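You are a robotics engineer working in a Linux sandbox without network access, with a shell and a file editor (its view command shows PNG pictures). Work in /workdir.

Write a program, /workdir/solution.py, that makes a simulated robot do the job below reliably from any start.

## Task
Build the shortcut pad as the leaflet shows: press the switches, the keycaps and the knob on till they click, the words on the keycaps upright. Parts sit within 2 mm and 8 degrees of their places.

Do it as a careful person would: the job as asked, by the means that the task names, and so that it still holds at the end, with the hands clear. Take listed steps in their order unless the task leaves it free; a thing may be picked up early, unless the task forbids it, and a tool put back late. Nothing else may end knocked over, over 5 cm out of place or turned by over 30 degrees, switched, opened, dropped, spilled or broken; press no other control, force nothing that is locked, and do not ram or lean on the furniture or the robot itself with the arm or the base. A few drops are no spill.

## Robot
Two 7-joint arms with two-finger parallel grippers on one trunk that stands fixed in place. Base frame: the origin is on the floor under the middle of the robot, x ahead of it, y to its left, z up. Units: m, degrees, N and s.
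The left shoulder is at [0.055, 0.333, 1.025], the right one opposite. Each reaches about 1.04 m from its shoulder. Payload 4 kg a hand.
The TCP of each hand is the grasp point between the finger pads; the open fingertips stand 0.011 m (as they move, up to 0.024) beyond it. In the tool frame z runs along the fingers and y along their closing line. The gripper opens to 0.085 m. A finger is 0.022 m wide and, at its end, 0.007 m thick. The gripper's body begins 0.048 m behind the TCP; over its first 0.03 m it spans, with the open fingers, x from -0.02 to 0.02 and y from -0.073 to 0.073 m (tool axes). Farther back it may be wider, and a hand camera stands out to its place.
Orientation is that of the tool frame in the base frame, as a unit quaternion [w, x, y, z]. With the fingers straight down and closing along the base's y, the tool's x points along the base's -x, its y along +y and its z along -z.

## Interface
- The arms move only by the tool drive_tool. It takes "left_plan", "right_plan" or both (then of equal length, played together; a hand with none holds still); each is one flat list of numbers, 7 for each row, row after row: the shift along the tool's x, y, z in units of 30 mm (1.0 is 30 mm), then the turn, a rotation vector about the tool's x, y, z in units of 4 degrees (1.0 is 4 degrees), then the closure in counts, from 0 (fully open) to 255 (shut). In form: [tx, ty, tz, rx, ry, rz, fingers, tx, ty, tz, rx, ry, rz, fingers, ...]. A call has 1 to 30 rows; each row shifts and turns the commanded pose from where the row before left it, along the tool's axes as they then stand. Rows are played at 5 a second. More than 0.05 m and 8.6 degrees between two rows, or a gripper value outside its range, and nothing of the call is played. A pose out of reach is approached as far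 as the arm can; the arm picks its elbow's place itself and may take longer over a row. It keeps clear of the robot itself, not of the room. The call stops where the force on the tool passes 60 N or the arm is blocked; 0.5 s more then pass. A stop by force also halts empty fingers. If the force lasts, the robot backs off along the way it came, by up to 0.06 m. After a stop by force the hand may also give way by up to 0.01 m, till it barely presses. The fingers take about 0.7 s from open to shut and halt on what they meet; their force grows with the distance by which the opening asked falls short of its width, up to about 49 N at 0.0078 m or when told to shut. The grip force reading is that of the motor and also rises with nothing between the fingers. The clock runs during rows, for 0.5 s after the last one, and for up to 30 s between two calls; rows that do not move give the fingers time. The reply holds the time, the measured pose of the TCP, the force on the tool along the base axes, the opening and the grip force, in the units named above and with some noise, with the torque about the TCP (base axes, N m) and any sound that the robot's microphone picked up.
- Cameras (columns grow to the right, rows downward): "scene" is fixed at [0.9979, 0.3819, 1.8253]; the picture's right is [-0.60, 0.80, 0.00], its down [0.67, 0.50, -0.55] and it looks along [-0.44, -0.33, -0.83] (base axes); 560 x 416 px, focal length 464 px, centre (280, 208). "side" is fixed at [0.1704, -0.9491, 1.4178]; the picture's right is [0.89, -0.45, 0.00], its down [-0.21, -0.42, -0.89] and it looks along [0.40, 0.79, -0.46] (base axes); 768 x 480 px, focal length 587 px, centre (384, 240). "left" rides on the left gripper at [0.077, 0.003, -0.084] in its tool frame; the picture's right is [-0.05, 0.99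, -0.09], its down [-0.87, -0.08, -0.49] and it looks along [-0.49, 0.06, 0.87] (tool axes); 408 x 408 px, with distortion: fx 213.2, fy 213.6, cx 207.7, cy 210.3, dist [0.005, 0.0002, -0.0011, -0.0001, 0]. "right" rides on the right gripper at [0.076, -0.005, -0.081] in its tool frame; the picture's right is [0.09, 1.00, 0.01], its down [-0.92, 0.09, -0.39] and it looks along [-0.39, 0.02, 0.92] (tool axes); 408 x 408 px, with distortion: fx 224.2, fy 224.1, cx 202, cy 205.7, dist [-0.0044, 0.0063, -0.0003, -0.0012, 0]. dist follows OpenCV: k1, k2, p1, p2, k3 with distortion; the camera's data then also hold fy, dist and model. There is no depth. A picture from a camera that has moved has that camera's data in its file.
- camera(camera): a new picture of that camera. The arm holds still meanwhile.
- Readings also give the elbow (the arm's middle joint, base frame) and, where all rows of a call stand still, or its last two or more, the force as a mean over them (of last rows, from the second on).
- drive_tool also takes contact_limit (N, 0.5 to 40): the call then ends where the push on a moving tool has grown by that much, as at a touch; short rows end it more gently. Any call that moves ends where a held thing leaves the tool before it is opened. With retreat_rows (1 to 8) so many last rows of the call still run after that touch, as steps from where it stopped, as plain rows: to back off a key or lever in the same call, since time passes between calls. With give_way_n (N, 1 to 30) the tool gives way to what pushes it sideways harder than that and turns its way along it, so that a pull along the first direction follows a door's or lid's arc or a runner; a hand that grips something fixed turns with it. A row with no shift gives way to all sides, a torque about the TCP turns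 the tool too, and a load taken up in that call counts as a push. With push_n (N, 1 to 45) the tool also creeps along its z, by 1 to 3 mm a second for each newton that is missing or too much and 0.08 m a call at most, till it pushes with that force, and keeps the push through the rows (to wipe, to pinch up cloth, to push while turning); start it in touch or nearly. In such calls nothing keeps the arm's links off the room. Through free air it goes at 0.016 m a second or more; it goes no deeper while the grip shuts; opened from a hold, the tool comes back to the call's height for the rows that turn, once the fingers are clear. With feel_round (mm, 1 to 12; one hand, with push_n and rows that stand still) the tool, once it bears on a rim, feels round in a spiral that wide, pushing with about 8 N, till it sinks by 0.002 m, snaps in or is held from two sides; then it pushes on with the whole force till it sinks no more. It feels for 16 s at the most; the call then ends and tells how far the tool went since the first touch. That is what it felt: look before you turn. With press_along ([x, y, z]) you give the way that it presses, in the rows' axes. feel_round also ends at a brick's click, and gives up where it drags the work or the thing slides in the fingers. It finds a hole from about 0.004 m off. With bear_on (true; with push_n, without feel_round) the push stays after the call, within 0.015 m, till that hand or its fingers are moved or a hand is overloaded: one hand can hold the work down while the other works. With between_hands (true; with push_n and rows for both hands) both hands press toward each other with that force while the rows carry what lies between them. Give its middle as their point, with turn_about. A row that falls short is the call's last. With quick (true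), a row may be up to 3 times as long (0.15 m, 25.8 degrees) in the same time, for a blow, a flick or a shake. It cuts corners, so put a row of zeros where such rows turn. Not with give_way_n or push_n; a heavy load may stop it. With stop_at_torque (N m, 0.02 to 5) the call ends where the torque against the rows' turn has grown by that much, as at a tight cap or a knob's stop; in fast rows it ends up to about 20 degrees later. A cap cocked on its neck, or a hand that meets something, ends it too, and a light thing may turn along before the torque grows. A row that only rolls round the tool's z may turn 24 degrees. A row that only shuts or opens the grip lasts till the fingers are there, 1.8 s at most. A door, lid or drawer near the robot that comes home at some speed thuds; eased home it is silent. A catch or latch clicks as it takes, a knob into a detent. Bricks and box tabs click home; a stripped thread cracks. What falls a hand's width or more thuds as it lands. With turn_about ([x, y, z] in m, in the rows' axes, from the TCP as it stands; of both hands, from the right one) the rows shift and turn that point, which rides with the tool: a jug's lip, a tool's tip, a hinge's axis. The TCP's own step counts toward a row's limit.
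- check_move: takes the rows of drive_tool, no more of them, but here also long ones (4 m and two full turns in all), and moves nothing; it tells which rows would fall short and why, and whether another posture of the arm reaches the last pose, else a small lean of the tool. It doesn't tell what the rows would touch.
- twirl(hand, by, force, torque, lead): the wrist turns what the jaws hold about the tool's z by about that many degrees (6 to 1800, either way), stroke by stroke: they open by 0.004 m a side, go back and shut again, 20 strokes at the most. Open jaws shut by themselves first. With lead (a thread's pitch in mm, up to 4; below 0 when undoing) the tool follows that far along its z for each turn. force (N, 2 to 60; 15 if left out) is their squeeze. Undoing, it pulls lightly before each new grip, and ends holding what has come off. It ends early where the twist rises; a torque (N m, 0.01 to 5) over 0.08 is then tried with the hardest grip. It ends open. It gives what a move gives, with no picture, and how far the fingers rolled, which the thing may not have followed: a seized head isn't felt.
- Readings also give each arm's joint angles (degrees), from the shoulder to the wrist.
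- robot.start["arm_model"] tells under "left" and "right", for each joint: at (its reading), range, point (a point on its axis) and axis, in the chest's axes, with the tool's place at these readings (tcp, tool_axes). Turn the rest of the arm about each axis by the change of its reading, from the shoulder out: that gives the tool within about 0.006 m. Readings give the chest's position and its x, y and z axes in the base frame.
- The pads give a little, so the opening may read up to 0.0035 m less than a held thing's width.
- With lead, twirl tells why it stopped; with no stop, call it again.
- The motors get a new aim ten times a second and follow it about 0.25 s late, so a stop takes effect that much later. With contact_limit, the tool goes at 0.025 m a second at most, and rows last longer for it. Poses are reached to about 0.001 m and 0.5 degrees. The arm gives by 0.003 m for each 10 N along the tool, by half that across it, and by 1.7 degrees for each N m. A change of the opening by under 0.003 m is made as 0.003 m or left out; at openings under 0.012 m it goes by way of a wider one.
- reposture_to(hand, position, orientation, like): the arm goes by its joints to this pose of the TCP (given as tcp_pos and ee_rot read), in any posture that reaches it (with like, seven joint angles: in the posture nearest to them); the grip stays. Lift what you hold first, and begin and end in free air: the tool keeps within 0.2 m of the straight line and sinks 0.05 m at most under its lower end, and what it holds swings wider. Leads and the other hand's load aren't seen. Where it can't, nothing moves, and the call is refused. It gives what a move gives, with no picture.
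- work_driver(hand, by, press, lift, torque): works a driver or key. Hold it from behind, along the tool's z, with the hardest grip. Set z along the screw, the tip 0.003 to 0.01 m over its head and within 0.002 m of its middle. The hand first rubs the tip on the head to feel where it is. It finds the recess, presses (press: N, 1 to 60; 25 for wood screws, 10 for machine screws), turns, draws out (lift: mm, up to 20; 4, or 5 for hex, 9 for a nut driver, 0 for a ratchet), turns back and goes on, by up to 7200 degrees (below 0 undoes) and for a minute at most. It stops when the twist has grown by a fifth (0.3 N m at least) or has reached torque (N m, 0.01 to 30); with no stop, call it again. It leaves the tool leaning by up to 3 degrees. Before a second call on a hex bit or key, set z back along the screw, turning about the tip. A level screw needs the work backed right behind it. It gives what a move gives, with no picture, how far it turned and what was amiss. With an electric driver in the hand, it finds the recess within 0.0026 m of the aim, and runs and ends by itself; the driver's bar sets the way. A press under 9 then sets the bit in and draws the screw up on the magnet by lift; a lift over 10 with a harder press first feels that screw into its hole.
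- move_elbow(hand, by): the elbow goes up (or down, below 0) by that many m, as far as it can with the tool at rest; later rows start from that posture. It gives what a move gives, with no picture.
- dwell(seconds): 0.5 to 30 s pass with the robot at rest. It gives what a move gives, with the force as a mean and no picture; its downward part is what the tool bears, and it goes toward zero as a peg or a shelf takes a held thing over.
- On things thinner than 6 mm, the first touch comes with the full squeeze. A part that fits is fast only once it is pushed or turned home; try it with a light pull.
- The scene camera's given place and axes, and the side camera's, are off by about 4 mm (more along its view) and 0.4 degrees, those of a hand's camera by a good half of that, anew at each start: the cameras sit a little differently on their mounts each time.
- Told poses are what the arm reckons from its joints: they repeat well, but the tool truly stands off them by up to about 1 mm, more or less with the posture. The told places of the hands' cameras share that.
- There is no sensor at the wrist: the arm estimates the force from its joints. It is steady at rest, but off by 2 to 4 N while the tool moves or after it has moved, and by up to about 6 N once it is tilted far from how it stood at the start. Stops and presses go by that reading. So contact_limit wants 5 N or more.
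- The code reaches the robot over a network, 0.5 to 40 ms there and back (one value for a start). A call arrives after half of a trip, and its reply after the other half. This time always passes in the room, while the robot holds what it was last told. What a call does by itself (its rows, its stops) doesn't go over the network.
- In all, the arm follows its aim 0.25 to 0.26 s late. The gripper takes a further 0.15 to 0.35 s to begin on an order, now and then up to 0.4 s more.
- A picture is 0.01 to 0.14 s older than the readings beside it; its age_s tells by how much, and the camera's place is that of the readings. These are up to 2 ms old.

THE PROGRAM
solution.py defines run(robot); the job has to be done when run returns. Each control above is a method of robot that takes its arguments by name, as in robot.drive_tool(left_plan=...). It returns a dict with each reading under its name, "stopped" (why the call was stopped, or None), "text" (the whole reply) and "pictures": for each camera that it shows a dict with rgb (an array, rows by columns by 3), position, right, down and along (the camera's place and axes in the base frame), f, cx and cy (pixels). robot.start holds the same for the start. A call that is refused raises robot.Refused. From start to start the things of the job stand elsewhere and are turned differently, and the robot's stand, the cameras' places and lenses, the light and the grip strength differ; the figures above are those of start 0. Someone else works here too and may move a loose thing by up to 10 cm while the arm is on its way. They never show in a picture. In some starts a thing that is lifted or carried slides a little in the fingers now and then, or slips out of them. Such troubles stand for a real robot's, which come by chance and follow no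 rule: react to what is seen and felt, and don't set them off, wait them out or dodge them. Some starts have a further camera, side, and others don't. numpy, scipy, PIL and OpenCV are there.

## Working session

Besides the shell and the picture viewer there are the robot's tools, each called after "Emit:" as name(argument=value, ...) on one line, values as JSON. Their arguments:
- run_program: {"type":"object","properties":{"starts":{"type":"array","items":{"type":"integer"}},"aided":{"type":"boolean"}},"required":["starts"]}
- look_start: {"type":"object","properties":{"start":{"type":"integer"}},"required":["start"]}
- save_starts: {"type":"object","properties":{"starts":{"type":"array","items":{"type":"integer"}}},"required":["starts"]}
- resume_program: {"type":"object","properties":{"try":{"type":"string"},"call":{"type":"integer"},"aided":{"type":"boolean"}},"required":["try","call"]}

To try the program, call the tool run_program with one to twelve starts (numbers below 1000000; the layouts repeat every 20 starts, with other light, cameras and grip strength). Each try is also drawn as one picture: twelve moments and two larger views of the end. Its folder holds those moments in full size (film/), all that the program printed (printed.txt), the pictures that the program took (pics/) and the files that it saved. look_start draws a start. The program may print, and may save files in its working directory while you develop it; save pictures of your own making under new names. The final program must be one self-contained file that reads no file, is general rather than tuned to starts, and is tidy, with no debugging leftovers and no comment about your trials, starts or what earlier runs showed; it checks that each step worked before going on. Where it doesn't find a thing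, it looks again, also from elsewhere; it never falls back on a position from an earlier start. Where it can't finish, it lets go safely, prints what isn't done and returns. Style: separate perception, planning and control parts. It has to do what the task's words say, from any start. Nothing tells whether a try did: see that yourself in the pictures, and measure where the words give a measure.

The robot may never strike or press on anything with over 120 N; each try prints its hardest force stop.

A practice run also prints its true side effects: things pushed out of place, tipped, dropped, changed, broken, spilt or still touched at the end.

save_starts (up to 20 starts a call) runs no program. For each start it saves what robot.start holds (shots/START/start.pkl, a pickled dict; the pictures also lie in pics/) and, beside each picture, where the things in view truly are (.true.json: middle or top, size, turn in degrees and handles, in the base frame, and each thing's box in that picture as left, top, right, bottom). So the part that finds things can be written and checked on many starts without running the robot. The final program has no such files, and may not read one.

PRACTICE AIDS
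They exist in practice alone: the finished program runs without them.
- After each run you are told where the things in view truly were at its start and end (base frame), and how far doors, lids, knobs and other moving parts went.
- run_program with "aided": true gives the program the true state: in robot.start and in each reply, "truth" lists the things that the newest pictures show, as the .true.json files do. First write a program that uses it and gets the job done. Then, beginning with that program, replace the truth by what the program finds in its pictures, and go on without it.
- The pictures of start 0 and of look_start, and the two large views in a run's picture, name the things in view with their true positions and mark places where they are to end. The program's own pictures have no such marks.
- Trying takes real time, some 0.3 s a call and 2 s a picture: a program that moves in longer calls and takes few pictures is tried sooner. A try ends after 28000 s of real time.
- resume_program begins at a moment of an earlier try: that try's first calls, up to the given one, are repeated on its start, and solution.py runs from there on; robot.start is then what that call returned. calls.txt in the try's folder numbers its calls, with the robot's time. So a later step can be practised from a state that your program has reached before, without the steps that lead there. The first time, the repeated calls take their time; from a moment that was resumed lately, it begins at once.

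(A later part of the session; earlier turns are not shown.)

```bash
cd /workdir && cat src/50_plan.py src/60_arm.py
```

```text
# ------------------------------------------------------------------------------------ planning

UPPER_ARM, FOREARM, FULL_STRETCH = 0.421, 0.314, 0.727
WRIST_RADIUS = 0.07
WRIST_BEND = 113
WRIST_TURNS = (15, 315)
PITCHES = (0, 8, -8, 16, -16, 23, -23, 29, -29, 35, -35)
ROLL_PITCHES = (-35, -24, -12, 0, 12, 24, 35, 42)
SHELF_TURNS = range(0, 360, 45)
OFFSETS = np.array([0, 4, -4, 8, -8, 12, -12]) * MM
PAD_WIDTH = 22 * MM
WIDTH_DOUBT = 2.5 * MM
FINGER_GAP = 2.5 * MM
WALL_HEIGHT = 0.285
WALL_MARGIN = 12 * MM
ARM_CHANGE = 0.8

# Across a finger: half its width, how far out from the pad's face, and how far up from the tip.
FINGER = np.array([(half, out, up) for half, out, ups in (
    (11, 0, (0, 6, 12, 20)), (11, 7, (0, 6, 12, 20)), (7.5, 13.5, (6, 12, 20))) for up in ups]) * MM

# In the tool frame: the wrist, the camera, and corners of the fingers, knuckles and housings.
WRIST = np.array([0.0, 0.0, -0.3095])
CAMERA = np.array([0.078, 0.0, -0.083])
HULL = np.array([[x, y, z] for xs, half, zs in (
    ((-11, 11), 22, (25,)), ((-18, 18), 40, (-25,)), ((-18, 18), 67, (-62, -78)), ((-65,), 20, (-70, -125)),
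    ((100,), 20, (-82, -110)), ((-30, 70), 45, (-120, -150)), ((-38, 38), 38, (-90, -260)))
    for x in xs for y in (-half, half) for z in zs]) * MM


def hold(shape, foot, yaw, pitch, offset):
    """The hand whose pads lie on the sides of an upright part, off their middle by offset."""
    lean, hand = np.radians(abs(pitch)), Hand(foot, yaw, pitch)
    low = shape.grip - min(0.6 * MM, PAD_WIDTH * lean)
    overlap, slope = shape.side - low, max(np.tan(lean), 1e-6)
    behind = (min(PAD_WIDTH * np.cos(lean), overlap / slope) - overlap * slope) / 2
    return hand.bringing(low_corner(shape.width, pitch),
                         Pose(foot, yaw).world([np.copysign(behind, pitch) + offset, 0, low]))


def low_corner(opening, pitch):
    """The lowest edge of the fingertips, in the tool frame."""
    return np.array([-np.copysign(PAD_WIDTH / 2, pitch), 0.0, fingertip(opening)])


def finger_points(opening):
    """Points on the outside of the fingers, in the tool frame."""
    return np.array([[x * half, side * (opening / 2 + out), fingertip(opening) - up]
                     for x in np.linspace(-1, 1, 5) for side in (-1, 1) for half, out, up in FINGER])


def crowding(around, points):
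    """How likely points of the fingers are to land on something beside a part, from 0 to 1."""
    low = ramp(points[:, 2] - around.foot.pos[2], RIM_HEIGHT + MM, RIM_HEIGHT - 3 * MM)
    return float((ramp(around.room(points), 6 * MM, -1.5 * MM) ** 2 * (0.15 + 0.85 * low)).max())


def bumping(relief, points):
    """The cost of points of the fingers that lie in or close beside the pad."""
    return sum(weight * np.sqrt(ramp((relief.under(points, margin) - points[:, 2]).max(), 0.0, 6 * MM))
               for margin, weight in ((2 * MM, 4), (0.0, 12)))


def hindrance(carry, around, relief):
    """The cost of what is in the way of a grasp."""
    points = carry.grasp.world(finger_points(carry.opening))
    beside_case = around.foot.pos[2] < relief.case.pos[2] - 8 * MM
    return bumping(relief, points) + 8 * crowding(around, points) * beside_case


def repetition(grasp, tried):
    """The cost of a grasp's likeness to others that have not got the part home."""
    return sum(1.0 + 3 * (np.linalg.norm(grasp.pos - other.pos) < 3 * MM) for other in tried
               if flat(grasp.pos - other.pos) < 0.02 and abs(wrap(grasp.yaw - other.yaw, 180)) < 20)


def between(start, end, step):
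    """Evenly spaced hands from after start up to end."""
    turn = np.hypot(end.yaw - start.yaw, end.pitch - start.pitch)
    count = int(np.ceil(max(1, np.linalg.norm(end.pos - start.pos) / step, turn / 8) - 1e-6))
    ends = [np.r_[hand.pos, hand.yaw, hand.pitch] for hand in (start, end)]
    return [Hand(values[:3], *values[3:]) for values in np.linspace(*ends, count + 1)[1:]]


class Reach:
    """Where one arm can take its hand: how far it stretches, how its wrist turns, what is in its way."""

    def __init__(self, side):
        self.sense = 1 if side == "left" else -1
        self.shoulder = np.array([0.06, 0.33 * self.sense, 1.025])
        self.wall = None

    def spare(self, hand):
        """How much farther the arm could stretch."""
        return FULL_STRETCH - np.linalg.norm(hand.world(WRIST) - self.shoulder)

    def elbow(self, hand):
        """The elbow's highest place for a hand."""
        wrist = hand.world(WRIST) - self.shoulder
        span = np.linalg.norm(wrist)
        slope = np.arcsin(wrist[2] / span) + np.arccos(
            np.clip((span ** 2 + UPPER_ARM ** 2 - FOREARM ** 2) / (2 * span * UPPER_ARM), -1, 1))
        return self.shoulder + spin(heading(wrist)) @ [np.cos(slope), 0, np.sin(slope)] * UPPER_ARM

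    def bend(self, hand):
        """The angle between the forearm and the hand."""
        return np.degrees(np.arccos(unit(hand.world(WRIST) - self.elbow(hand)) @ hand.axes[:, 2]))

    def intrusion(self, hand):
        """How much too near the hand or the wrist comes to the wall."""
        if self.wall is None:
            return 0.0
        into, _, up = self.wall.local(hand.world(WRIST))
        girth = np.sqrt(WRIST_RADIUS ** 2 - np.clip(up - WALL_HEIGHT, 0, WRIST_RADIUS) ** 2)
        return max(0.0, max(into + girth, *self.wall.local(hand.world(HULL))[:, 0]) + WALL_MARGIN)

    def nearest(self, hand):
        """The hand shifted on its level till it is within reach and off the wall."""
        for _ in range(200):
            if self.wall:
                hand = hand.shifted(spin(self.wall.yaw) @ [-self.intrusion(hand), 0, 0])
            if self.spare(hand) >= 0:
                break
            hand = hand.shifted(0.003 * at_height(self.shoulder - hand.pos, 0))
        return hand

    def turn(self, hand):
        """The wrist's turn: 0 with the camera toward the shoulder, growing away from its stop."""
        return self.sense * (hand.yaw - heading(hand.world(WRIST) - self.shoulder)) % 360

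    def turned(self, pos, turn):
        return Hand(pos, heading(pos - self.shoulder) + self.sense * turn)

    def unwound(self, hand):
        """The hand with its yaw as the wrist has to take it, kept within the wrist's stops."""
        turn = np.clip(self.turn(hand), WRIST_TURNS[0] - 8, WRIST_TURNS[1] + 8)
        return replace(hand, yaw=self.turned(hand.world(WRIST), turn).yaw)

    def strain(self, hand):
        """How awkward it is to work with the hand there; infinite where it cannot."""
        lifted = hand.shifted(0.05 * UP)
        spare = min(self.spare(hand) - 8 * MM, self.spare(lifted))
        if spare < 0 or self.intrusion(hand) or self.bend(lifted) > WRIST_BEND:
            return np.inf
        return 0.6 * ramp(spare, 0.02, 0.0) + abs(self.turn(hand) - 180) / 600

    def lookout(self, target, z, yaw, pitches=PITCHES):
        """The hand at height z with its camera over target, or as nearly so as the arm can."""
        def attempt(pitch):
            hand = Hand(target, yaw, pitch).bringing(CAMERA, target)
            hand = hand.shifted(hand.axes[:, 2] * (z - hand.pos[2]) / hand.axes[2, 2])
            within = self.nearest(self.unwound(self.nearest(hand)))
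            return flat(within.pos - hand.pos) + (pitch if pitch > 0 else -6 * pitch) * MM, within
        return min(map(attempt, pitches), key=lambda each: each[0])[1]


@dataclass
class Carry:
    """A part's way in one grip, to its seat or else to the shelf, which is the plate's free corner.

    The grip is good if its opening lies between widths and it is no more than leeway too high.
    The part hangs that far under the TCP, and foot is the point of the tool frame on which it
    will stand; top is its top's direction there. At the goal the hand has that pitch, and
    that turn against the case."""
    cost: float
    reach: Reach
    grasp: Hand
    widths: tuple
    leeway: float
    hang: float
    foot: np.ndarray
    top: np.ndarray
    pitch: float
    turn: float
    to_seat: bool = False

    @property
    def opening(self):
        return self.widths[1] + FINGER_GAP


def grips(shape, to_seat):
    """The pitches and offsets at which a part is held well enough, each with its cost."""
    for pitch, offset in itertools.product(PITCHES, OFFSETS):
        bearing = min(PAD_WIDTH, (shape.side - shape.grip) / np.tan(np.radians(abs(pitch) + 1e-3)))
        if abs(offset) <= max(bearing / 2 + (-2 if to_seat or shape is KNOB else 2) * MM, 0):
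            yield pitch, offset, (pitch / 17) ** 2 * (1.0 if to_seat else 0.3) + (offset / (8 * MM)) ** 2


def carries(reaches, kind, foot, case, goal, to_seat):
    """All ways to bring a part from foot to goal in one grip."""
    shape = kind.shape
    widths, leeway = (shape.width - WIDTH_DOUBT, shape.width + WIDTH_DOUBT), shape.side - shape.grip - 1.2 * MM
    for reach, (pitch, offset, cost) in itertools.product(reaches, grips(shape, to_seat)):
        ends = {turn: reach.strain(hold(shape, goal.pos, goal.yaw + turn, pitch, offset)) for turn in QUARTERS}
        for turn in range(0, 360, 30 if shape is KNOB else 90):
            end = turn if kind.word else min(ends, key=ends.get)
            if ends[end] < np.inf:
                grasp = hold(shape, foot.pos, foot.yaw + turn, pitch, offset)
                total = cost + reach.strain(grasp) + ends[end]
                if total < np.inf:
                    yield Carry(total, reach, reach.unwound(grasp), widths, leeway, grasp.pos[2] - foot.pos[2],
                                (foot.pos - grasp.pos) @ grasp.axes, grasp.axes[2],
                                pitch, goal.yaw + end - case.yaw, to_seat)


def upright_carries(reaches, kind, foot, case, place):
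    """The ways to take an upright part straight to its seat, or to the shelf for a better grip."""
    seat = case.moved(*place, kind.shape.home)
    yield from carries(reaches, kind, foot, case, seat, True)
    for turn in QUARTERS if kind.word else (0,):
        shelf = case.moved(*SHELF, yaw=turn)
        onward = list(carries(reaches, kind, shelf, case, seat, True))
        for reach in reaches:
            rest = 2.5 + min((later.cost + ARM_CHANGE * (later.reach is not reach) for later in onward),
                             default=20 + abs(wrap(turn)) / 10)
            for carry in carries([reach], kind, foot, case, shelf, False):
                yield replace(carry, cost=carry.cost + rest)


def closing_yaws(shape, body):
    """Yaws of the hand all round a tumbled part, each with the angle at which the pads meet its faces."""
    x, y, top = body.axes.T
    level = np.cross(top, UP) if shape is KNOB else min(x, y, key=lambda axis: abs(axis[2]))
    for yaw in heading(level) + np.arange(0, 360, 22.5):
        *sides, ends = abs(spin(yaw)[:, 1] @ body.axes)
        yield yaw, np.degrees(np.arccos(min(1.0, max(ends, np.hypot(*sides) if shape is KNOB else max(sides)))))


def rolls(body, yaw, askew):
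    """Pitches at the grasp and at the shelf, each with the tilt at which the part will lie and a cost."""
    ahead, across, up = body.axes[:, 2] @ spin(yaw)
    lean = np.degrees(np.arctan2(ahead, up))
    lean = np.copysign(90, lean) if 75 < abs(lean) < 120 else lean
    for pitch in ROLL_PITCHES:
        if abs(across) > 0.7 or askew > 20:
            yield pitch, pitch, 90 * round(body.tilt / 90), 2.0
            continue
        for goal in (0, 90, -90, 180):
            wanted = pitch + wrap(goal - lean)
            end = float(np.clip(wanted, ROLL_PITCHES[0], ROLL_PITCHES[-1]))
            if abs(wanted - end) < (21 if goal % 180 else 33):
                yield pitch, end, abs(goal), ((wanted - end) / 12) ** 2


def shelf_turn(reach, relief, height, opening, pitch, top):
    """The best turn of a hand that sets a part down with its middle at a height, and its cost.

    The part's top points that way in the tool frame. On its side, it is easiest to right with its top to the arm."""
    middle = relief.case.world([*SHELF, height])

    def cost(turn):
        hand = Hand(middle, relief.case.yaw + turn, pitch).bringing((fingertip(opening) - 3 * MM) * UP, middle)
        outward = hand.axes @ top @ unit(at_height(middle - reach.shoulder, 0))
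        return reach.strain(hand) + bumping(relief, hand.world(finger_points(opening)) + 3 * MM * UP) + 1 + outward
    return min((cost(turn), turn) for turn in SHELF_TURNS)


def righting_carries(reaches, shape, body, relief):
    """The ways to take a part that lies anyhow to the shelf, and to roll it toward upright on the way."""
    points = body.world(body_points(shape))
    for reach, (yaw, askew) in itertools.product(reaches, closing_yaws(shape, body)):
        width = np.ptp(points @ spin(yaw)[:, 1]) + 2.5 * WIDTH_DOUBT
        for pitch, end, tilt, roll_cost in rolls(body, yaw, askew):
            start, finish = Hand(body.pos, yaw, pitch), Hand(body.pos, yaw, end)
            height = -((points - body.pos) @ start.axes @ finish.axes[2]).min()
            top = body.axes[:, 2] @ start.axes
            turn_cost, turn = shelf_turn(reach, relief, height, width, end, top * (tilt == 90))
            cost = (askew / 25) ** 2 + roll_cost + tilt / 9 + turn_cost + (pitch ** 2 + end ** 2) / 2000
            for aside, beyond in itertools.product(OFFSETS[:5], np.arange(-6, 3 if shape is KEYCAP else 1, 2) * MM):
                middle = np.array([aside, 0.0, fingertip(width) + beyond])
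                grasp, foot = start.bringing(middle, body.pos), middle - height * finish.axes[2]
                gaps = (grasp.world(low_corner(width, pitch))[2] - points[:, 2].min(),
                        (low_corner(width, end) - foot) @ finish.axes[2])
                total = (cost + reach.strain(grasp) + (aside / (5 * MM)) ** 2 + ((beyond + 4 * MM) / (5 * MM)) ** 2
                         + sum(1.5 * max(0.0, 1.5 - gap / MM) for gap in gaps))
                if total < 40:
                    yield Carry(total, reach, reach.unwound(grasp), (8 * MM, width), 3 * MM - beyond,
                                middle[2] + 0.6 * shape.width, foot, top, end, turn)


def best_carry(options, in_use, around, relief, tried):
    """The cheapest of some carries, counting a change of arms, what is in the way and what has been tried."""
    best, least = None, np.inf
    for carry in sorted(options, key=lambda carry: carry.cost):
        if carry.cost < least:
            rolled = abs(carry.pitch - carry.grasp.pitch) > 40
            cost = (carry.cost + ARM_CHANGE * (carry.reach is not in_use) + repetition(carry.grasp, tried)
                    + hindrance(carry, around, relief) * (1 + rolled))
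            if cost < least:
                best, least = carry, cost
    if best is None:
        raise Trouble("the part lies where no hand can grip it")
    return best

# ------------------------------------------------------------------------------------- control

STILL = [0.0] * 6


class Arm:
    """One arm: it moves, presses, grips and takes pictures, and checks what it did."""

    def __init__(self, robot, side):
        self.robot, self.side, self.reply = robot, side, robot.start
        self.reach = Reach(side)
        self.counts, self.held, self.snaps = 0, None, 0
        self.mount, self.level, self.balance, self.wood = np.zeros(6), 0.0, np.ones(3), None
        self.aim = self.reach.turned(self.pos, 180 - self.reply[side + "_joint angles"][6])
        self.resync()

    @property
    def pos(self):
        """The TCP, less the height by which this arm's readings differ from the other's."""
        return np.array(self.reply[self.side + "_tcp_pos"], float) - self.level * UP

    @property
    def axes(self):
        w, x, y, z = self.reply[self.side + "_ee_rot"]
        return Rotation.from_quat([x, y, z, w]).as_matrix()

    @property
    def opening(self):
        return self.reply[self.side + "_opening"]

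    @property
    def tips(self):
        return self.where(fingertip(self.opening) * UP)

    @property
    def slipped(self):
        return "left the tool" in str(self.reply["stopped"])

    def where(self, point):
        """The measured place of a point of the tool frame."""
        return self.pos + self.axes @ point

    def resync(self):
        """Takes the measured pose as the commanded one, as the robot does after a stop."""
        yaw = self.aim.yaw + wrap(heading(self.axes[:, 1]) - 90 - self.aim.yaw)
        self.aim, self.aim_axes = Hand(self.pos, yaw, np.degrees(np.arcsin(self.axes[2, 0]))), self.axes

    def heed(self, reply, pushed=False):
        """Takes in the reply to a move, with its sounds and slips; False if the move was cut short."""
        self.reply = reply
        self.snaps += sum(line.startswith("heard") and ("snap" in line or "click" in line)
                          for line in reply["text"].splitlines())
        short = bool(reply["stopped"]) or "out of reach" in reply["text"]
        if short or pushed:
            self.resync()
        if self.held and (self.slipped or self.opening < 5 * MM):
            load, self.held = self.held, None
            self.drive([STILL] * 3)
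            self.held = load if self.opening > 8 * MM else None
            raise Slip("the part slipped in the fingers")
        return not short

    def drive(self, rows, **options):
        """Plays rows; False if they were cut short."""
        for first in range(0, len(rows), 30):
            plan = [float(value) for row in rows[first:first + 30] for value in (*row, self.counts)]
            if not self.heed(self.robot.drive_tool(**{self.side + "_plan": plan}, **options), "push_n" in options):
                return False
        return True

    def lift_elbow(self):
        """Takes the elbow up again if it has sunk toward the things on the bench."""
        sag = self.reach.elbow(self.aim)[2] - self.reply[self.side + "_elbow"][2]
        if sag > 0.05:
            self.heed(self.robot.move_elbow(hand=self.side, by=float(sag)))

    def follow(self, hands, rest=1, **options):
        """Takes the hand through poses; False if it was stopped on the way."""
        rows = []
        for goal in hands:
            for hand in between(self.aim, goal, 0.048):
                twist = Rotation.from_matrix(self.aim_axes.T @ hand.axes).as_rotvec(degrees=True)
                twist *= min(1.0, 8.5 / (np.linalg.norm(twist) + 1e-9))
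                rows.append([*(self.aim_axes.T @ (hand.pos - self.aim.pos) / 0.03), *(twist / 4)])
                self.aim, self.aim_axes = hand, self.aim_axes @ Rotation.from_rotvec(twist, degrees=True).as_matrix()
        return self.drive(rows + [STILL] * rest, **options)

    def go(self, hand, rest=1, bend=None):
        """A move through free air, on a way that bend may shift, with its arrival checked."""
        for _ in range(3):
            way = between(self.aim, hand, 0.025 if self.held else 0.042)
            self.follow(map(bend, way) if bend else way, rest)
            if self.reply["stopped"] and not self.slipped:
                break
            self.lift_elbow()
            twist = np.degrees(Rotation.from_matrix(self.axes.T @ hand.axes).magnitude())
            if np.linalg.norm(self.pos - hand.pos) < 3 * MM and twist < 1.3:
                return
            self.drive([STILL] * 2)
            self.resync()
        raise Trouble(f"the {self.side} hand did not get to {np.round(hand.pos, 3)}")

    def settle(self, point, place, within):
        """Takes out the error that the last move left between a point of the tool frame and its place."""
        for _ in range(5):
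            error = place - self.where(point)
            if np.linalg.norm(error / np.multiply(within, MM)) < 1:
                return
            self.follow([self.aim.shifted(0.7 * error * np.isfinite(within))], rest=0)

    def press(self, force, rows=5, **options):
        """Pushes straight down with a force."""
        self.drive([STILL] * rows, push_n=force, press_along=(-self.axes[2]).tolist(), **options)

    def feel_round(self):
        """Feels round under a light push; True if the held part sank in or is held from the sides."""
        self.press(10, feel_round=3)
        return "sank" in str(self.reply["stopped"])

    def open_to(self, opening):
        self.held = None
        counts = int(np.clip(round(255 * (1 - opening / 0.085)), 0, 255))
        if counts != self.counts:
            self.counts = counts
            self.drive([STILL] * 2)

    def view(self, picture):
        picture = dict(picture, rgb=picture["rgb"] * self.balance, position=picture["position"] - self.level * UP)
        return View(picture, self.pos, self.axes, self.opening, bool(self.held), self.mount)

    def look(self):
        return self.view(self.robot.camera(camera=self.side)["pictures"][self.side])
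```

```bash
cd /workdir && cat src/70_job.py src/75_find.py
```

```text
BENCH_BELOW_CHEST = 0.16
TOUCH = 7


class Workplace:
    """The bench with the case on it, worked at by one arm at a time while the other waits aside."""

    def __init__(self, robot):
        self.robot = robot
        self.arms = [Arm(robot, "right"), Arm(robot, "left")]
        self.arm = None
        self.case, self.scale, self.middle = None, 1.0, None
        self.steps_done = 0

    @property
    def bench(self):
        return self.case.pos[2] - CASE_HEIGHT

    @property
    def relief(self):
        return Relief(self.case, self.steps_done)

    @property
    def cruise(self):
        """The TCP's height for level moves; a held part goes just over everything, so it cannot fall far."""
        if self.arm.held:
            return self.relief.summit + 6 * MM + self.arm.held.hang
        return self.case.pos[2] + 0.06

    def on_case(self, pos):
        return bool((abs(self.case.local(pos)[:2]) < CASE_SIZE / 2).all())

    def off(self, pos, place):
        """How far pos lies from a place on the plate."""
        return flat(self.case.local(pos)[:2] - place)

    def glide(self, hand, **options):
        self.arm.go(self.arm.reach.nearest(hand), bend=self.arm.reach.nearest, **options)

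    def rise(self, z):
        if self.arm.pos[2] < z - 3 * MM:
            self.glide(self.arm.aim.at(z))

    def travel(self, hand):
        """Goes up, across and down to a pose; a steeply pitched hand straightens to turn."""
        self.rise(self.cruise)
        ends = self.arm.aim, hand.at(max(self.cruise, hand.pos[2]))
        for end in ends:
            if abs(end.pitch) > 24 and abs(ends[0].yaw - ends[1].yaw) > 30:
                self.glide(replace(end, pitch=np.copysign(12, end.pitch)).shifted(6 * MM * UP))
        if hand.pos[2] < self.cruise - MM:
            self.glide(ends[1])
        self.glide(hand, rest=2)

    def porch(self, arm):
        """A high pose between the robot and the bench, by which an arm comes and goes."""
        own_side = arm.reach.shoulder[1]
        y = np.clip(self.middle[1], own_side - 0.4, own_side + 0.4)
        return arm.reach.turned(np.array([0.36, y, 1.16]), 180)

    def park(self, arm):
        rest = arm.reach.turned(np.array([0.33, 0.42 * arm.reach.sense, 1.2]), 180)
        if arm is self.arm:
            self.rise(self.cruise + 0.04)
            self.glide(self.porch(arm))
            self.arm = None
        else:
            arm.go(arm.reach.turned(np.array([rest.pos[0], arm.pos[1], rest.pos[2]]), 180))
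        arm.go(rest)

    def bring(self, arm):
        if arm is not self.arm:
            if self.arm:
                self.park(self.arm)
            self.arm = arm
            arm.go(self.porch(arm))

    def use(self, arm):
        """Has an arm ready for work, with the case measured by its own camera."""
        changed = arm is not self.arm
        self.bring(arm)
        if arm.wood is None:
            self.calibrate()
        elif changed:
            self.measure_case()

    def look_at(self, target, above, yaw, pitches=PITCHES):
        """A picture from over target, with the TCP that far above the case's plate."""
        self.travel(self.arm.reach.lookout(target, self.case.pos[2] + above, yaw, pitches))
        return self.arm.look()

    def look_at_case(self, turn, pitches=PITCHES, above=0.065):
        """A close picture of the plate's edges, with the hand turned by turn against the case."""
        ahead = spin(turn)[:, 0]
        target = self.case.world([0.03 * ahead[0], -0.028 * ahead[1], 0])
        return self.look_at(target, above, self.case.yaw + turn, pitches)

    def last_fit(self):
        return CaseFit(self.case, self.scale, self.arm.mount)

    def discover_case(self):
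        """Finds the case from the hands' first pictures, or else from new ones along the bench."""
        plate = self.robot.start["chest position"][2] - BENCH_BELOW_CHEST + CASE_HEIGHT
        ahead = np.array([0.6, 0.0, plate])
        views = [arm.view(self.robot.start["pictures"][arm.side]) for arm in self.arms]
        for arm in self.arms:
            self.park(arm)
            arm.open_to(0.0)
        for y in (None, 0.0, 0.2, -0.2):
            if y is not None:
                self.case, self.middle = Pose(ahead), ahead + [0, y, 0]
                self.bring(self.arms[y > 0])
                self.arm.go(self.arm.reach.turned(self.porch(self.arm).pos, WRIST_TURNS[0]))
                views = [self.arm.look()]
            guesses = [guess for view in views for guess in guess_case(view, ahead, (0.6, 1.0))]
            for _, guess in sorted(guesses, key=lambda guess: -guess[0])[:2]:
                self.case, self.middle = guess, guess.pos
                self.bring(self.arms[bool(guess.pos[1] > 0.05)])
                view = self.look_at(guess.pos + [0.07, 0, 0], 0.17, 180)
                fit = find_case(view, self.last_fit(), height=30.0, mount=3.0)
                if fit:
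                    self.case = fit.pose
                    return
        raise Missing("the case is not to be seen")

    def measure_case(self, turn=-90, pitches=PITCHES, **doubts):
        """Measures the case from close above it, and looks about from higher up if it has moved."""
        for dx, dy in ((0.07, 0), (0.16, 0), (-0.03, 0), (0.08, 0.08), (0.08, -0.08)):
            view = self.look_at_case(turn, pitches)
            fit = fit_case([view], self.last_fit(), **doubts)
            if fit.support[0] > 0.8:
                self.case = fit.pose
                return view
            fit = find_case(self.look_at(self.case.pos + [dx, dy, 0], 0.17, 180), self.last_fit(), **doubts)
            if fit:
                self.case = fit.pose
            turn, pitches = -90, PITCHES
        raise Trouble("the case is not to be seen")

    def fingers_over(self, point, turns):
        """The easiest hand with its shut fingertips on a point, and the tips' place in the tool frame."""
        options = []
        for turn, pitch in itertools.product(turns, PITCHES):
            tips = low_corner(0.0, pitch) * [pitch != 0, 1, 1]
            hand = Hand(point, self.case.yaw + turn, pitch).bringing(tips, point)
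            options.append((self.arm.reach.strain(hand) + abs(pitch) / 8, hand, tips))
        strain, hand, tips = min(options, key=lambda option: option[0])
        if strain == np.inf:
            raise Trouble(f"the {self.arm.side} hand cannot reach the case")
        return self.arm.reach.unwound(hand), tips

    def touch(self, point, turns=QUARTERS):
        """Sets the shut fingertips down on a point; gives their place in the tool frame."""
        hand, tips = self.fingers_over(point, turns)
        self.rise(self.cruise)
        self.arm.open_to(0.0)
        self.travel(hand.at(self.cruise))
        self.arm.follow([hand.shifted(6 * MM * UP)], contact_limit=TOUCH)
        self.arm.press(TOUCH)
        return tips

    def feel_plate(self):
        """The plate's height, by a touch."""
        for spot in BARE_SPOTS:
            felt = self.arm.where(self.touch(self.case.world([*spot, 0]), (-90, 90)))[2]
            if abs(felt - self.case.pos[2]) < 9 * MM:
                return felt
        raise Trouble("the case's plate was not felt where it was seen")

    def calibrate(self):
        """Finds how the hand's camera sits, from views all round the case and a touch on it."""
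        arm = self.arm
        first = all(other.wood is None for other in self.arms)
        self.case.yaw = self.case.yaw if not first else wrap(self.case.yaw + 90, 180) - 90
        views = [self.measure_case(height=10.0 * first, mount=3.0)]
        views += [self.look_at_case(turn, above=above) for turn, above in
                  ((0, 0.06), (90, 0.06), (180, 0.06), (-110, 0.12))]
        felt = self.feel_plate()
        views.append(self.look_at_case(-70))
        level = 0.0 if first else felt - self.case.pos[2]
        start = CaseFit(Pose(at_height(self.case.pos, felt), self.case.yaw), self.scale, arm.mount)
        fit = fit_case(views, start, shift=20.0, mount=3.0)
        if min(fit.support[[0, -1]]) < 0.8:
            raise Trouble("the views of the case do not agree")
        self.case = fit.pose
        if first:
            self.case = keys_to_the_left([view.remounted(fit.mount) for view in views], self.case)
        self.case = self.case.moved(z=-level)
        arm.mount, arm.level, arm.balance = fit.mount, level, white_balance(views[-2:], self.case)
        wood = bench_tone(Plan(views[-2], self.case, (0.24, 0.16), 3 * MM))[0]
        arm.wood = wood + np.log(arm.balance[0] / arm.balance[2])

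# Where the camera looks for parts: ahead of and beside the case's first place, and turned outward.
NEAR_STATIONS = [(0.05, 0.08, 0), (0.10, 0.15, 0), (-0.05, 0.16, 0), (0.03, 0.13, 35), (0.12, 0.11, 45)]
FAR_STATIONS = [(0.13, 0.26, 15), (0.04, 0.26, 0), (-0.07, 0.26, 0)]
# Where it looks at a part that has got loose: toward the fingers from over it, and sideways.
RING = [(0, 0), (-0.06, 0), (-0.02, 0.075), (0.025, 0), (-0.02, -0.075)]


class Finder(Workplace):
    """Takes the cameras about to find the parts."""

    def __init__(self, robot):
        super().__init__(robot)
        self.overviews, self.places, self.leads = [], {}, []

    def facing(self, pos):
        """A frame at pos whose yaw keeps the fingers toward the robot and the middle of the bench."""
        return Pose(pos, heading(self.middle - [0.25, 0, 0] - pos))

    def sightings(self, view, kind, centre, span, step):
        """The loose parts of a kind that a view shows, on the case or beside it."""
        found = []
        for floor, on_case in ((self.bench + TRAY_FLOOR, False), (self.case.pos[2], True)):
            if on_case and flat(centre - self.case.pos) > span / 2 + CASE_SIZE[0] / 2:
                continue
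            spotted = spot_parts(view, kind, at_height(centre, floor + kind.shape.face), span, step)
            found += [each for each in spotted if self.on_case(each[1].pos) == on_case]
        return [(score, face) for score, face in found if not self.at_filled_seat(face.pos)]

    def at_filled_seat(self, pos):
        return any(self.off(pos, place) < 10 * MM for _, place in STEPS[:self.steps_done])

    def list_places(self, kind):
        if kind not in self.places:
            self.places[kind] = agreed_places([self.sightings(view, kind, view.pos, 0.55, MM)
                                               for view in self.overviews])[:7]
        return self.places[kind]

    def survey(self, arm, kind, widely):
        """Takes new overviews of an arm's side of the bench, and learns where the leaflet stands."""
        self.use(arm)
        self.rise(self.cruise)
        arm.open_to(0.0)
        side = arm.reach.sense
        stations = NEAR_STATIONS + FAR_STATIONS * bool(widely or arm.reach.wall)
        self.places = {}
        self.overviews = [self.look_at(self.middle + [ahead, side * beside, 0], 0.17, 180 - side * turn)
                          for ahead, beside, turn in stations]
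        if arm.reach.wall is None and kind.shape is SWITCH and self.list_places(kind):
            outermost = max(self.places[kind], key=lambda pos: side * pos[1])
            wall = find_wall(self.overviews, arm.wood, Pose(at_height(outermost, self.bench), 90 * side))
            for each in self.arms:
                each.reach.wall = wall

    def floor_at(self, view, shape, pos):
        """The height of what a part lies on: the plate, the bare bench or a tray."""
        if self.on_case(pos):
            return self.case.pos[2]
        bare = surrounding_tints(view, shape, at_height(pos, self.bench))[0] > self.arm.wood - 0.18
        return self.bench + (0.0 if bare else TRAY_FLOOR)

    def inspect(self, kind, pos):
        """The pose of the foot of a part near pos, with the view from above it; None if there is none."""
        shape = kind.shape
        for _ in range(3):
            view = self.look_at(pos, 0.06, self.facing(pos).yaw)
            for _, face in sorted(self.sightings(view, kind, pos, 0.15, 0.5 * MM),
                                  key=lambda each: flat(each[1].pos - pos) / 0.1 - each[0]):
                floor = self.floor_at(view, shape, face.pos)
                ray = face.pos - view.pos
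                face.pos = view.pos + ray * (floor + shape.face - view.pos[2]) / ray[2]
                face = identify(view, kind, face)
                if face:
                    break
            else:
                return None
            if flat(face.pos - pos) < 12 * MM:
                return face.moved(z=-shape.face), view
            pos = face.pos
        return None

    def find_part(self, kind, thorough):
        """Looks where the part was last, then where the overviews show it, then along the bench."""
        arms = self.arms if kind.shape is SWITCH else self.arms[::-1]
        rounds = [(None, False)] + [(arm, widely) for widely in (False, True) for arm in arms]
        for arm, widely in rounds if thorough else rounds[:2]:
            if arm:
                self.survey(arm, kind, widely)
            while self.leads or self.list_places(kind):
                found = self.inspect(kind, (self.leads or self.places[kind]).pop(0))
                if found:
                    self.leads = [found[0].moved(z=kind.shape.face).pos]
                    return found
        raise Missing(f"the {kind.name} is not to be found")

    def examine(self, kind, pos, span):
        """The scored poses of unlisted parts that lie anyhow round pos, and the view from above."""
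        def listed(body):
            return kind.shape is SWITCH and (self.at_filled_seat(body.pos) or any(
                flat(body.pos - other) < 6 * MM for other in self.places.get(kind, [])))

        frame = self.facing(pos)
        views = [self.look_at(frame.world([*offset, 0]), 0.06, frame.yaw) for offset in RING]
        return [fit for fit in find_bodies(views, kind, pos, span, self.relief) if not listed(fit[1])], views[0]

    def find_stray(self, kind, pos, least):
        """Seeks a part round the place where it got loose; gives its pose and the view from above, or None."""
        refuted = []
        for centre in [pos] + [pos + 0.09 * spin(yaw)[:, 0] for yaw in (90, 270, 0, 180)]:
            hints, wide_view = self.examine(kind, centre, 0.2)
            for score, hint in hints:
                fits, view = [(score, hint)], wide_view
                if score < least - 0.07 or any(flat(hint.pos - other) < 15 * MM for other in refuted):
                    continue
                if flat(hint.pos - centre) > 0.02:
                    fits, view = self.examine(kind, hint.pos, 0.04)
                if fits and fits[0][0] > least:
                    return fits[0][1], view
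                refuted.append(hint.pos)
        return None

    def stands_free(self, shape, body):
        """Whether a part stands upright on the shelf, a tray or the bench."""
        if self.on_case(body.pos):
            return body.tilt < 20 and self.off(body.pos, SHELF) < 15 * MM
        return body.tilt < 15 and body.pos[2] - shape.face / 2 < self.bench + TRAY_FLOOR + 3.5 * MM

    def misfit(self, view, kind, place):
        """How far a part that a view shows in its seat is shifted and turned; None if it shows none."""
        seat = self.case.moved(*place, kind.shape.home + kind.shape.face)
        face = identify(view, kind, seat)
        return face and (flat(face.pos - seat.pos), 0.0 if kind.shape is KNOB else abs(wrap(face.yaw - seat.yaw)))
```

```bash
cd /workdir && cat src/80_build.py; cat build.py dbg.py drop.py
```

```text
SLIDE = 5 * MM


class Builder(Finder):
    """Does the leaflet's steps."""

    def __init__(self, robot):
        super().__init__(robot)
        self.stray, self.stray_top, self.drops, self.tried = None, UP, [], []

    def pick(self, carry):
        """Grips a part, and checks the grip's width and height."""
        arm, grasp = self.arm, carry.grasp
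        corner = low_corner(carry.opening, grasp.pitch)
        self.tried.append(grasp)
        self.rise(self.cruise)
        arm.open_to(carry.opening)
        self.travel(grasp.at(self.cruise))
        if arm.follow([grasp.shifted(0.5 * MM * UP)], contact_limit=TOUCH):
            arm.settle(corner, grasp.world(corner), (1.2, 1.2, min(1.2, carry.leeway / MM / 2)))
        arm.open_to(0.0)
        too_high = arm.where(corner)[2] > grasp.world(corner)[2] + carry.leeway
        if too_high or not carry.widths[0] < arm.opening < carry.widths[1]:
            self.let_go()
            raise Trouble("the fingers got no good grip")
        arm.held = replace(carry, foot=(grasp.world(carry.foot) - arm.pos) @ arm.axes * [1, 0, 1])
        self.leads = []

    def draw_out(self, top, way):
        """Slides a part out of a tight place under the shut fingertips."""
        arm = self.arm
        self.touch(top + 4 * MM * way)
        arm.follow([arm.aim.shifted(15 * MM * way - MM * UP)], contact_limit=2 * TOUCH)
        self.stray, self.tried = arm.tips, []

    def let_go(self):
        arm = self.arm
        self.stray, self.stray_top = arm.tips, arm.axes @ arm.held.top if arm.held else UP
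        arm.open_to(arm.opening + 4 * MM)
        self.rise(self.cruise)

    def put_back(self):
        arm = self.arm
        self.travel(arm.held.grasp.at(self.cruise))
        arm.follow([arm.held.grasp.shifted(3 * MM * UP)], contact_limit=TOUCH)
        arm.press(TOUCH)
        self.let_go()

    def lower(self, place, height):
        """Brings the held part's foot down to a height over a place on the plate; False if it meets something."""
        arm, load, goal = self.arm, self.arm.held, self.case.world([*place, height])
        hand = arm.reach.unwound(Hand(goal, self.case.yaw + load.turn, load.pitch).bringing(load.foot, goal))
        if arm.reach.spare(hand) < 4 * MM or arm.reach.intrusion(hand) > 4 * MM:
            raise Trouble("the case has gone out of reach")
        self.travel(hand.at(max(self.cruise, hand.pos[2])))
        arm.follow([hand], contact_limit=TOUCH)
        return arm.pos[2] < hand.pos[2] + 2 * MM

    def approach(self, place, height):
        """Has the held part hover exactly over its seat, following the case if that has moved."""
        arm, load = self.arm, self.arm.held
        if not (self.lower(place, height) and case_stands(arm.look(), self.last_fit())):
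            self.measure_case(load.turn, [load.pitch])
            if not self.lower(place, height):
                raise Trouble("something is in the way on the plate")
        arm.settle(load.foot, self.case.world([*place, 0]), (0.3, 0.3, np.inf))

    def shelve(self):
        """Sets the held part down on the shelf."""
        self.lower(SHELF, 7 * MM)
        self.arm.press(TOUCH)
        self.let_go()

    def insert(self, shape, place):
        """Feels the held part into its seat and presses it home; False if it does not go in."""
        arm, load, snaps = self.arm, self.arm.held, self.arm.snaps

        def height():
            return arm.where(load.foot)[2] - self.case.pos[2]

        def entered():
            return arm.snaps > snaps or height() < (shape.perched + shape.entered) / 2

        self.approach(place, shape.perched + 4 * MM)
        arm.press(TOUCH)
        if not shape.home - 2 * MM < height() < shape.perched + SLIDE:
            return False
        found = entered() or arm.feel_round() or entered()
        if arm.snaps == snaps and not (found and shape.home - 2 * MM < height() < shape.entered + SLIDE):
            return False
        foot = arm.where(load.foot)
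        self.press_till_click(snaps, load.foot, shape.home)
        self.let_go()
        return arm.snaps > snaps or self.press_home(shape, foot)

    def press_till_click(self, snaps, point, home):
        """Presses ever harder, till there is a new click or a point of the tool has sunk past its home height."""
        for force in (20, 32, 45):
            if self.arm.snaps == snaps and self.arm.where(point)[2] > self.case.pos[2] + home - 2 * MM:
                self.arm.press(force)

    def press_home(self, shape, pos):
        """Presses a part that has entered its seat with the fingertips; False if it does not get home."""
        arm, snaps, base = self.arm, self.arm.snaps, self.case.pos[2] + shape.height
        tips = self.touch(at_height(pos, base + shape.entered))
        if arm.where(tips)[2] - base < (shape.perched + shape.entered) / 2:
            self.press_till_click(snaps, tips, shape.home + shape.height)
        return arm.snaps > snaps or -1.5 * MM < arm.where(tips)[2] - base - shape.home < 0.4 * MM

    def hold_by(self, options, around, top):
        """Takes a part by the best of some carries; False if it first has to be drawn out or seen by the other arm."""
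        carry = best_carry(options, self.arm.reach, around, self.relief, self.tried)
        if self.missed_at(top) and hindrance(carry, around, self.relief) > 4 and not self.on_case(top):
            self.draw_out(top, around.way_out(self.relief))
        elif carry.reach is self.arm.reach:
            self.pick(carry)
        else:
            self.use(next(arm for arm in self.arms if arm.reach is carry.reach))
        return bool(self.arm.held)

    def missed_at(self, pos):
        return any(flat(grasp.world(fingertip(0.0) * UP) - pos) < 0.02 for grasp in self.tried)

    def rescue(self, kind, place, body, view):
        """Presses a stray part home if it has fallen into its seat, else takes it to the shelf; True if it is home."""
        shape = kind.shape
        if body.tilt < 15 and self.off(body.pos, place) < 3 * MM:
            misfit = self.misfit(view, kind, place)
            if (not misfit or misfit[1] < 20) and self.press_home(shape, body.pos):
                return True
        if shape is not SWITCH and body.axes[:2, 2] @ self.stray_top[:2] < -0.7:
            body = body.overturned()
        heights = body.world(body_points(shape))[:, 2]
        foot = Pose(at_height(body.pos, heights.min()), heading(min(body.axes.T, key=lambda axis: abs(axis[2]))))
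        options = righting_carries([arm.reach for arm in self.arms], shape, body, self.relief)
        if self.hold_by(options, Surroundings(view, shape, foot), at_height(body.pos, heights.max())):
            self.shelve()
        return False

    def advance(self, kind, place, sure):
        """Carries a part once, toward its seat or into it; True if it is home."""
        shape, found = kind.shape, None
        self.use(self.arm)
        if self.arm.held:
            self.put_back()
        if self.stray is not None:
            self.measure_case()
            body, view = self.find_stray(kind, self.stray, sure) or (None, None)
            self.stray = body and body.pos
            if body and self.stands_free(shape, body) and (self.on_case(body.pos) or not self.missed_at(body.pos)):
                found = self.inspect(kind, body.pos)
            if body and not found:
                return self.rescue(kind, place, body, view)
        foot, view = found or self.find_part(kind, thorough=not self.drops)
        options = upright_carries([arm.reach for arm in self.arms], kind, foot, self.case, place)
        if self.hold_by(options, Surroundings(view, shape, foot), foot.pos + shape.height * UP):
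            if self.arm.held.to_seat:
                return self.insert(shape, place)
            self.shelve()
        return False

    def fit(self, kind, place):
        """Does one step; if the part is not to be found, looks again and less strictly where parts were dropped."""
        sure = 0.73
        if kind.shape is not SWITCH:
            self.drops = []
        for _ in range(20):
            try:
                if self.advance(kind, place, sure):
                    self.steps_done += 1
                    self.stray, self.leads, self.tried = None, [], []
                    return
            except Missing:
                if not self.drops:
                    raise
                self.stray, sure = self.drops.pop(), 0.66
            except Trouble as trouble:
                print(f"{kind.name}: {trouble}")
                if isinstance(trouble, Slip):
                    self.stray, self.stray_top, self.tried = self.arm.tips, UP, self.tried[:-1]
                    self.drops.append(self.stray)
        raise Trouble(f"the {kind.name} could not be fitted")

    def check(self, kind, place):
        """Measures the case anew and looks at a part in its seat; False if it is not seen to sit right."""
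        for turn in (-90, 90):
            misfit = self.misfit(self.measure_case(turn), kind, place)
            if misfit and misfit[0] < 2 * MM and misfit[1] < 8:
                return True
        return False

    def withdraw(self):
        if self.arm:
            if self.arm.held:
                self.put_back()
            self.park(self.arm)


def run(robot):
    builder = Builder(robot)
    try:
        builder.discover_case()
        for kind, place in STEPS:
            builder.fit(kind, place)
            if not builder.check(kind, place):
                print(f"The {kind.name} went home, but the pictures do not confirm how it sits.")
    except (Trouble, robot.Refused) as trouble:
        print(f"Stopped: {trouble}. Not fitted: {', '.join(kind.name for kind, _ in STEPS[builder.steps_done:])}.")
    try:
        builder.withdraw()
    except (Trouble, robot.Refused) as trouble:
        print(f"The hand could not be withdrawn: {trouble}.")
import sys,glob
parts=sorted(glob.glob('src/*.py'))
s='\n'.join(open(p).read() for p in parts+sys.argv[1:])
open('solution.py','w').write(s.rstrip('\n')+'\n')


import pickle,os,traceback,time,sys
_N=[0]; B=[None]; TAG={}
def _look(self,tag=None):
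    reply=self.robot.camera(camera=self.side); f=sys._getframe(1)
    while f.f_code.co_name in('look_at','look_at_case','<listcomp>'): f=f.f_back
    pic=dict(reply['pictures'][self.side]); pic['position']=np.array(pic['position'])-self.level*UP
    pic['rgb']=cv2.imencode('.png',pic['rgb'])[1]; b=B[0]
    pickle.dump(dict(tag=tag or f.f_code.co_name,pic=pic,axes=self.axes,mount=self.mount.copy(),pos=self.pos,side=self.side,opening=self.opening,holding=bool(self.held),foot=self.held and self.held.foot,wood=self.wood,balance=self.balance,truth=reply.get('truth'),done=b.steps_done,case=b.case and (b.case.pos,b.case.yaw),time=self.reply['time'],**TAG),open('shot%03d.pkl'%_N[0],'wb')); _N[0]+=1
    return self.view(reply['pictures'][self.side])
Arm.look=_look
def _wrap(cls,name,before=None,after=None):
    f=getattr(cls,name) if cls else globals()[name]
    def g(*a,**k):
        if before: before(*a,**k)
        r=f(*a,**k)
        if after: after(r,*a,**k)
        return r
    setattr(cls,name,g) if cls else globals().__setitem__(name,g)
_d=Arm.drive
def _drive(self,rows,**o):
    try: return _d(self,rows,**o)
    finally:
        base=('time','left_','right_','chest','head pan','left joints','right joints','stops so','hardest press')
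        l=[l.split('; the commanded')[0].replace('tool went since the first touch','went').replace('the force on the tool changed by as much as was asked','contact').replace('it sank and bears again, or is held from two sides','sank')[:170] for l in self.reply['text'].split('\n') if not l.startswith(base)]
        if 'push_n' in o:
            p=B[0].case.local(self.where(self.held.foot if self.held else np.array([0,0,fingertip(0)])))/MM-[*np.array(TAG.get('place',(0,0)))/MM,0]
            print('     press',o['push_n'],'F%g'%o['feel_round'] if 'feel_round' in o else '',p.round(1).tolist(),*l)
        elif l: print('     >> t%.0f'%self.reply['time'],*l)
        j=self.reply[self.side+'_joint angles']
        if abs(j[6])>174 or self.reply[self.side+'_elbow'][2]<1.1: print('     !! joints',j,self.reply[self.side+'_elbow'])
Arm.drive=_drive
_wrap(Builder,'__init__',lambda s,r:B.__setitem__(0,s))
_wrap(None,'fit_case',after=lambda f,v,s,**k:(len(v)>1 or f.support[0]<0.88) and print('  fit_case #%d'%(_N[0]-1),np.round(f.vector(),1).tolist(),f.support.round(2)))
_wrap(Trouble,'__init__',lambda s,*a:print('  TROUBLE #%d t%.0f'%(_N[0]-1,max(x.reply['time'] for x in B[0].arms)),*a))
_wrap(Builder,'fit',lambda s,k,p:(TAG.update(kind=k.name,place=p),print('STEP',k.name,'#%d t%.0f'%(_N[0],max(x.reply['time'] for x in s.arms)))))
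_wrap(None,'best_carry',after=lambda c,o,u,a,r,m:print('   plan','LR'[c.reach.sense<0],'pitch',c.grasp.pitch,'turn',round(c.turn),'seat' if c.to_seat else 'SHELF',*['end %.0f'%c.pitch]*(c.pitch!=c.grasp.pitch),'floor %.1f'%((a.foot.pos[2]-B[0].bench)/MM),'cost %.1f+%.1f'%(c.cost,hindrance(c,a,r))))
_wrap(Builder,'examine',after=lambda r,s,k,p,a:print('   EXAM #%d'%(_N[0]-1),*['%.2f %s %d'%(f,(s.case.local(b.pos)/MM).round().astype(int).tolist(),b.tilt) for f,b in r[0][:2] if f>0.6]))
_wrap(Builder,'draw_out',lambda s,t,w:print('   DRAW',(w@spin(s.case.yaw)).round(1)[:2]))
def _lg(s):
    f=sys._getframe(2)
    if f.f_code.co_name=='pick': L=f.f_locals; print('   grip %.1f of %.1f high %.1f/%.1f'%(s.arm.opening/MM,L['carry'].widths[1]/MM,(s.arm.where(L['corner'])-L['grasp'].world(L['corner']))[2]/MM,L['carry'].leeway/MM))
_wrap(Builder,'let_go',_lg)
_wrap(None,'case_stands',after=lambda r,*a:r or print('   ALERT case moved? #%d'%(_N[0]-1)))
_wrap(Builder,'misfit',after=lambda r,*a:(r and r[0]<1.2*MM and r[1]<4) or print('   ALERT misfit #%d'%(_N[0]-1),r and np.round([r[0]/MM,r[1]],1)))
_wrap(None,'find_wall',after=lambda w,v,wood,st:print('   wall',w and (round(w.yaw),round(float(w.local(st.pos)[0]),3))))
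_wrap(Builder,'survey',lambda s,a,k,w:print('   survey',a.side,w))
_wrap(Builder,'inspect',after=lambda r,s,k,p:r or print('   nothing at',p.round(3),'#%d'%(_N[0]-1)))
_wrap(Builder,'pick',after=lambda r,s,*a:print('     held',(s.arm.held.foot/MM).round(1)[[0,2]],s.arm.opening))
_wrap(Arm,'lift_elbow',lambda s:(lambda g:g>.05 and print('   !! sag %.3f'%g,s.aim.pitch))(s.reach.elbow(s.aim)[2]-s.reply[s.side+'_elbow'][2]))
_run=run
def run(robot):
    t=time.time()
    try: _run(robot)
    except Exception: print(traceback.format_exc())
    print('END pics',_N[0],'real %.0f'%(time.time()-t),'\n'*3000)

# debug: lets parts fall now and then, to practise the rescue
_rng=[None]; _dropped=set(); P_DROP=0.35
_drv=Arm.drive
def _dropping(self,rows,**o):
    b=B[0]
    if _rng[0] is None: _rng[0]=np.random.default_rng(int(abs(self.robot.start['pictures']['left']['rgb'].astype(int).sum()))%100000+1)
    r=_rng[0]
    if self.held and len(rows)>=4 and not o and b.steps_done not in _dropped and sys._getframe(1).f_code.co_name=='follow' and np.abs(np.array(rows)[:,:2].sum(0)).sum()+np.abs(np.array(rows)[:,5]).sum()>2:
        _dropped.add(b.steps_done)
        if r.random()<(P_DROP if b.steps_done<12 else 0.6):
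            n=min(len(rows),26); k=max(0,int(n*r.random()**0.5)-3)
            c=int(255*(1-(self.opening+0.005)/0.085))
            rr=(list(rows)+[STILL]*3)[:k+2]+[STILL]
            self.reply=self.robot.drive_tool(**{self.side+'_plan':[float(v) for i,row in enumerate(rr) for v in (*row,255 if i<k else c)]})
            _h,self.held=self.held,None
            self.reply=self.robot.drive_tool(**{self.side+'_plan':[0.0]*6+[255.0]})
            _drv(self,[STILL]*3); self.resync()
            if self.opening>8*MM: self.held=_h
            kind=STEPS[b.steps_done][0]
            print('   DROP at',(b.case.local(self.tips)/MM).round().astype(int).tolist(),'opening',self.opening)
            raise Slip('dropped')
    return _drv(self,rows,**o)
Arm.drive=_dropping
```

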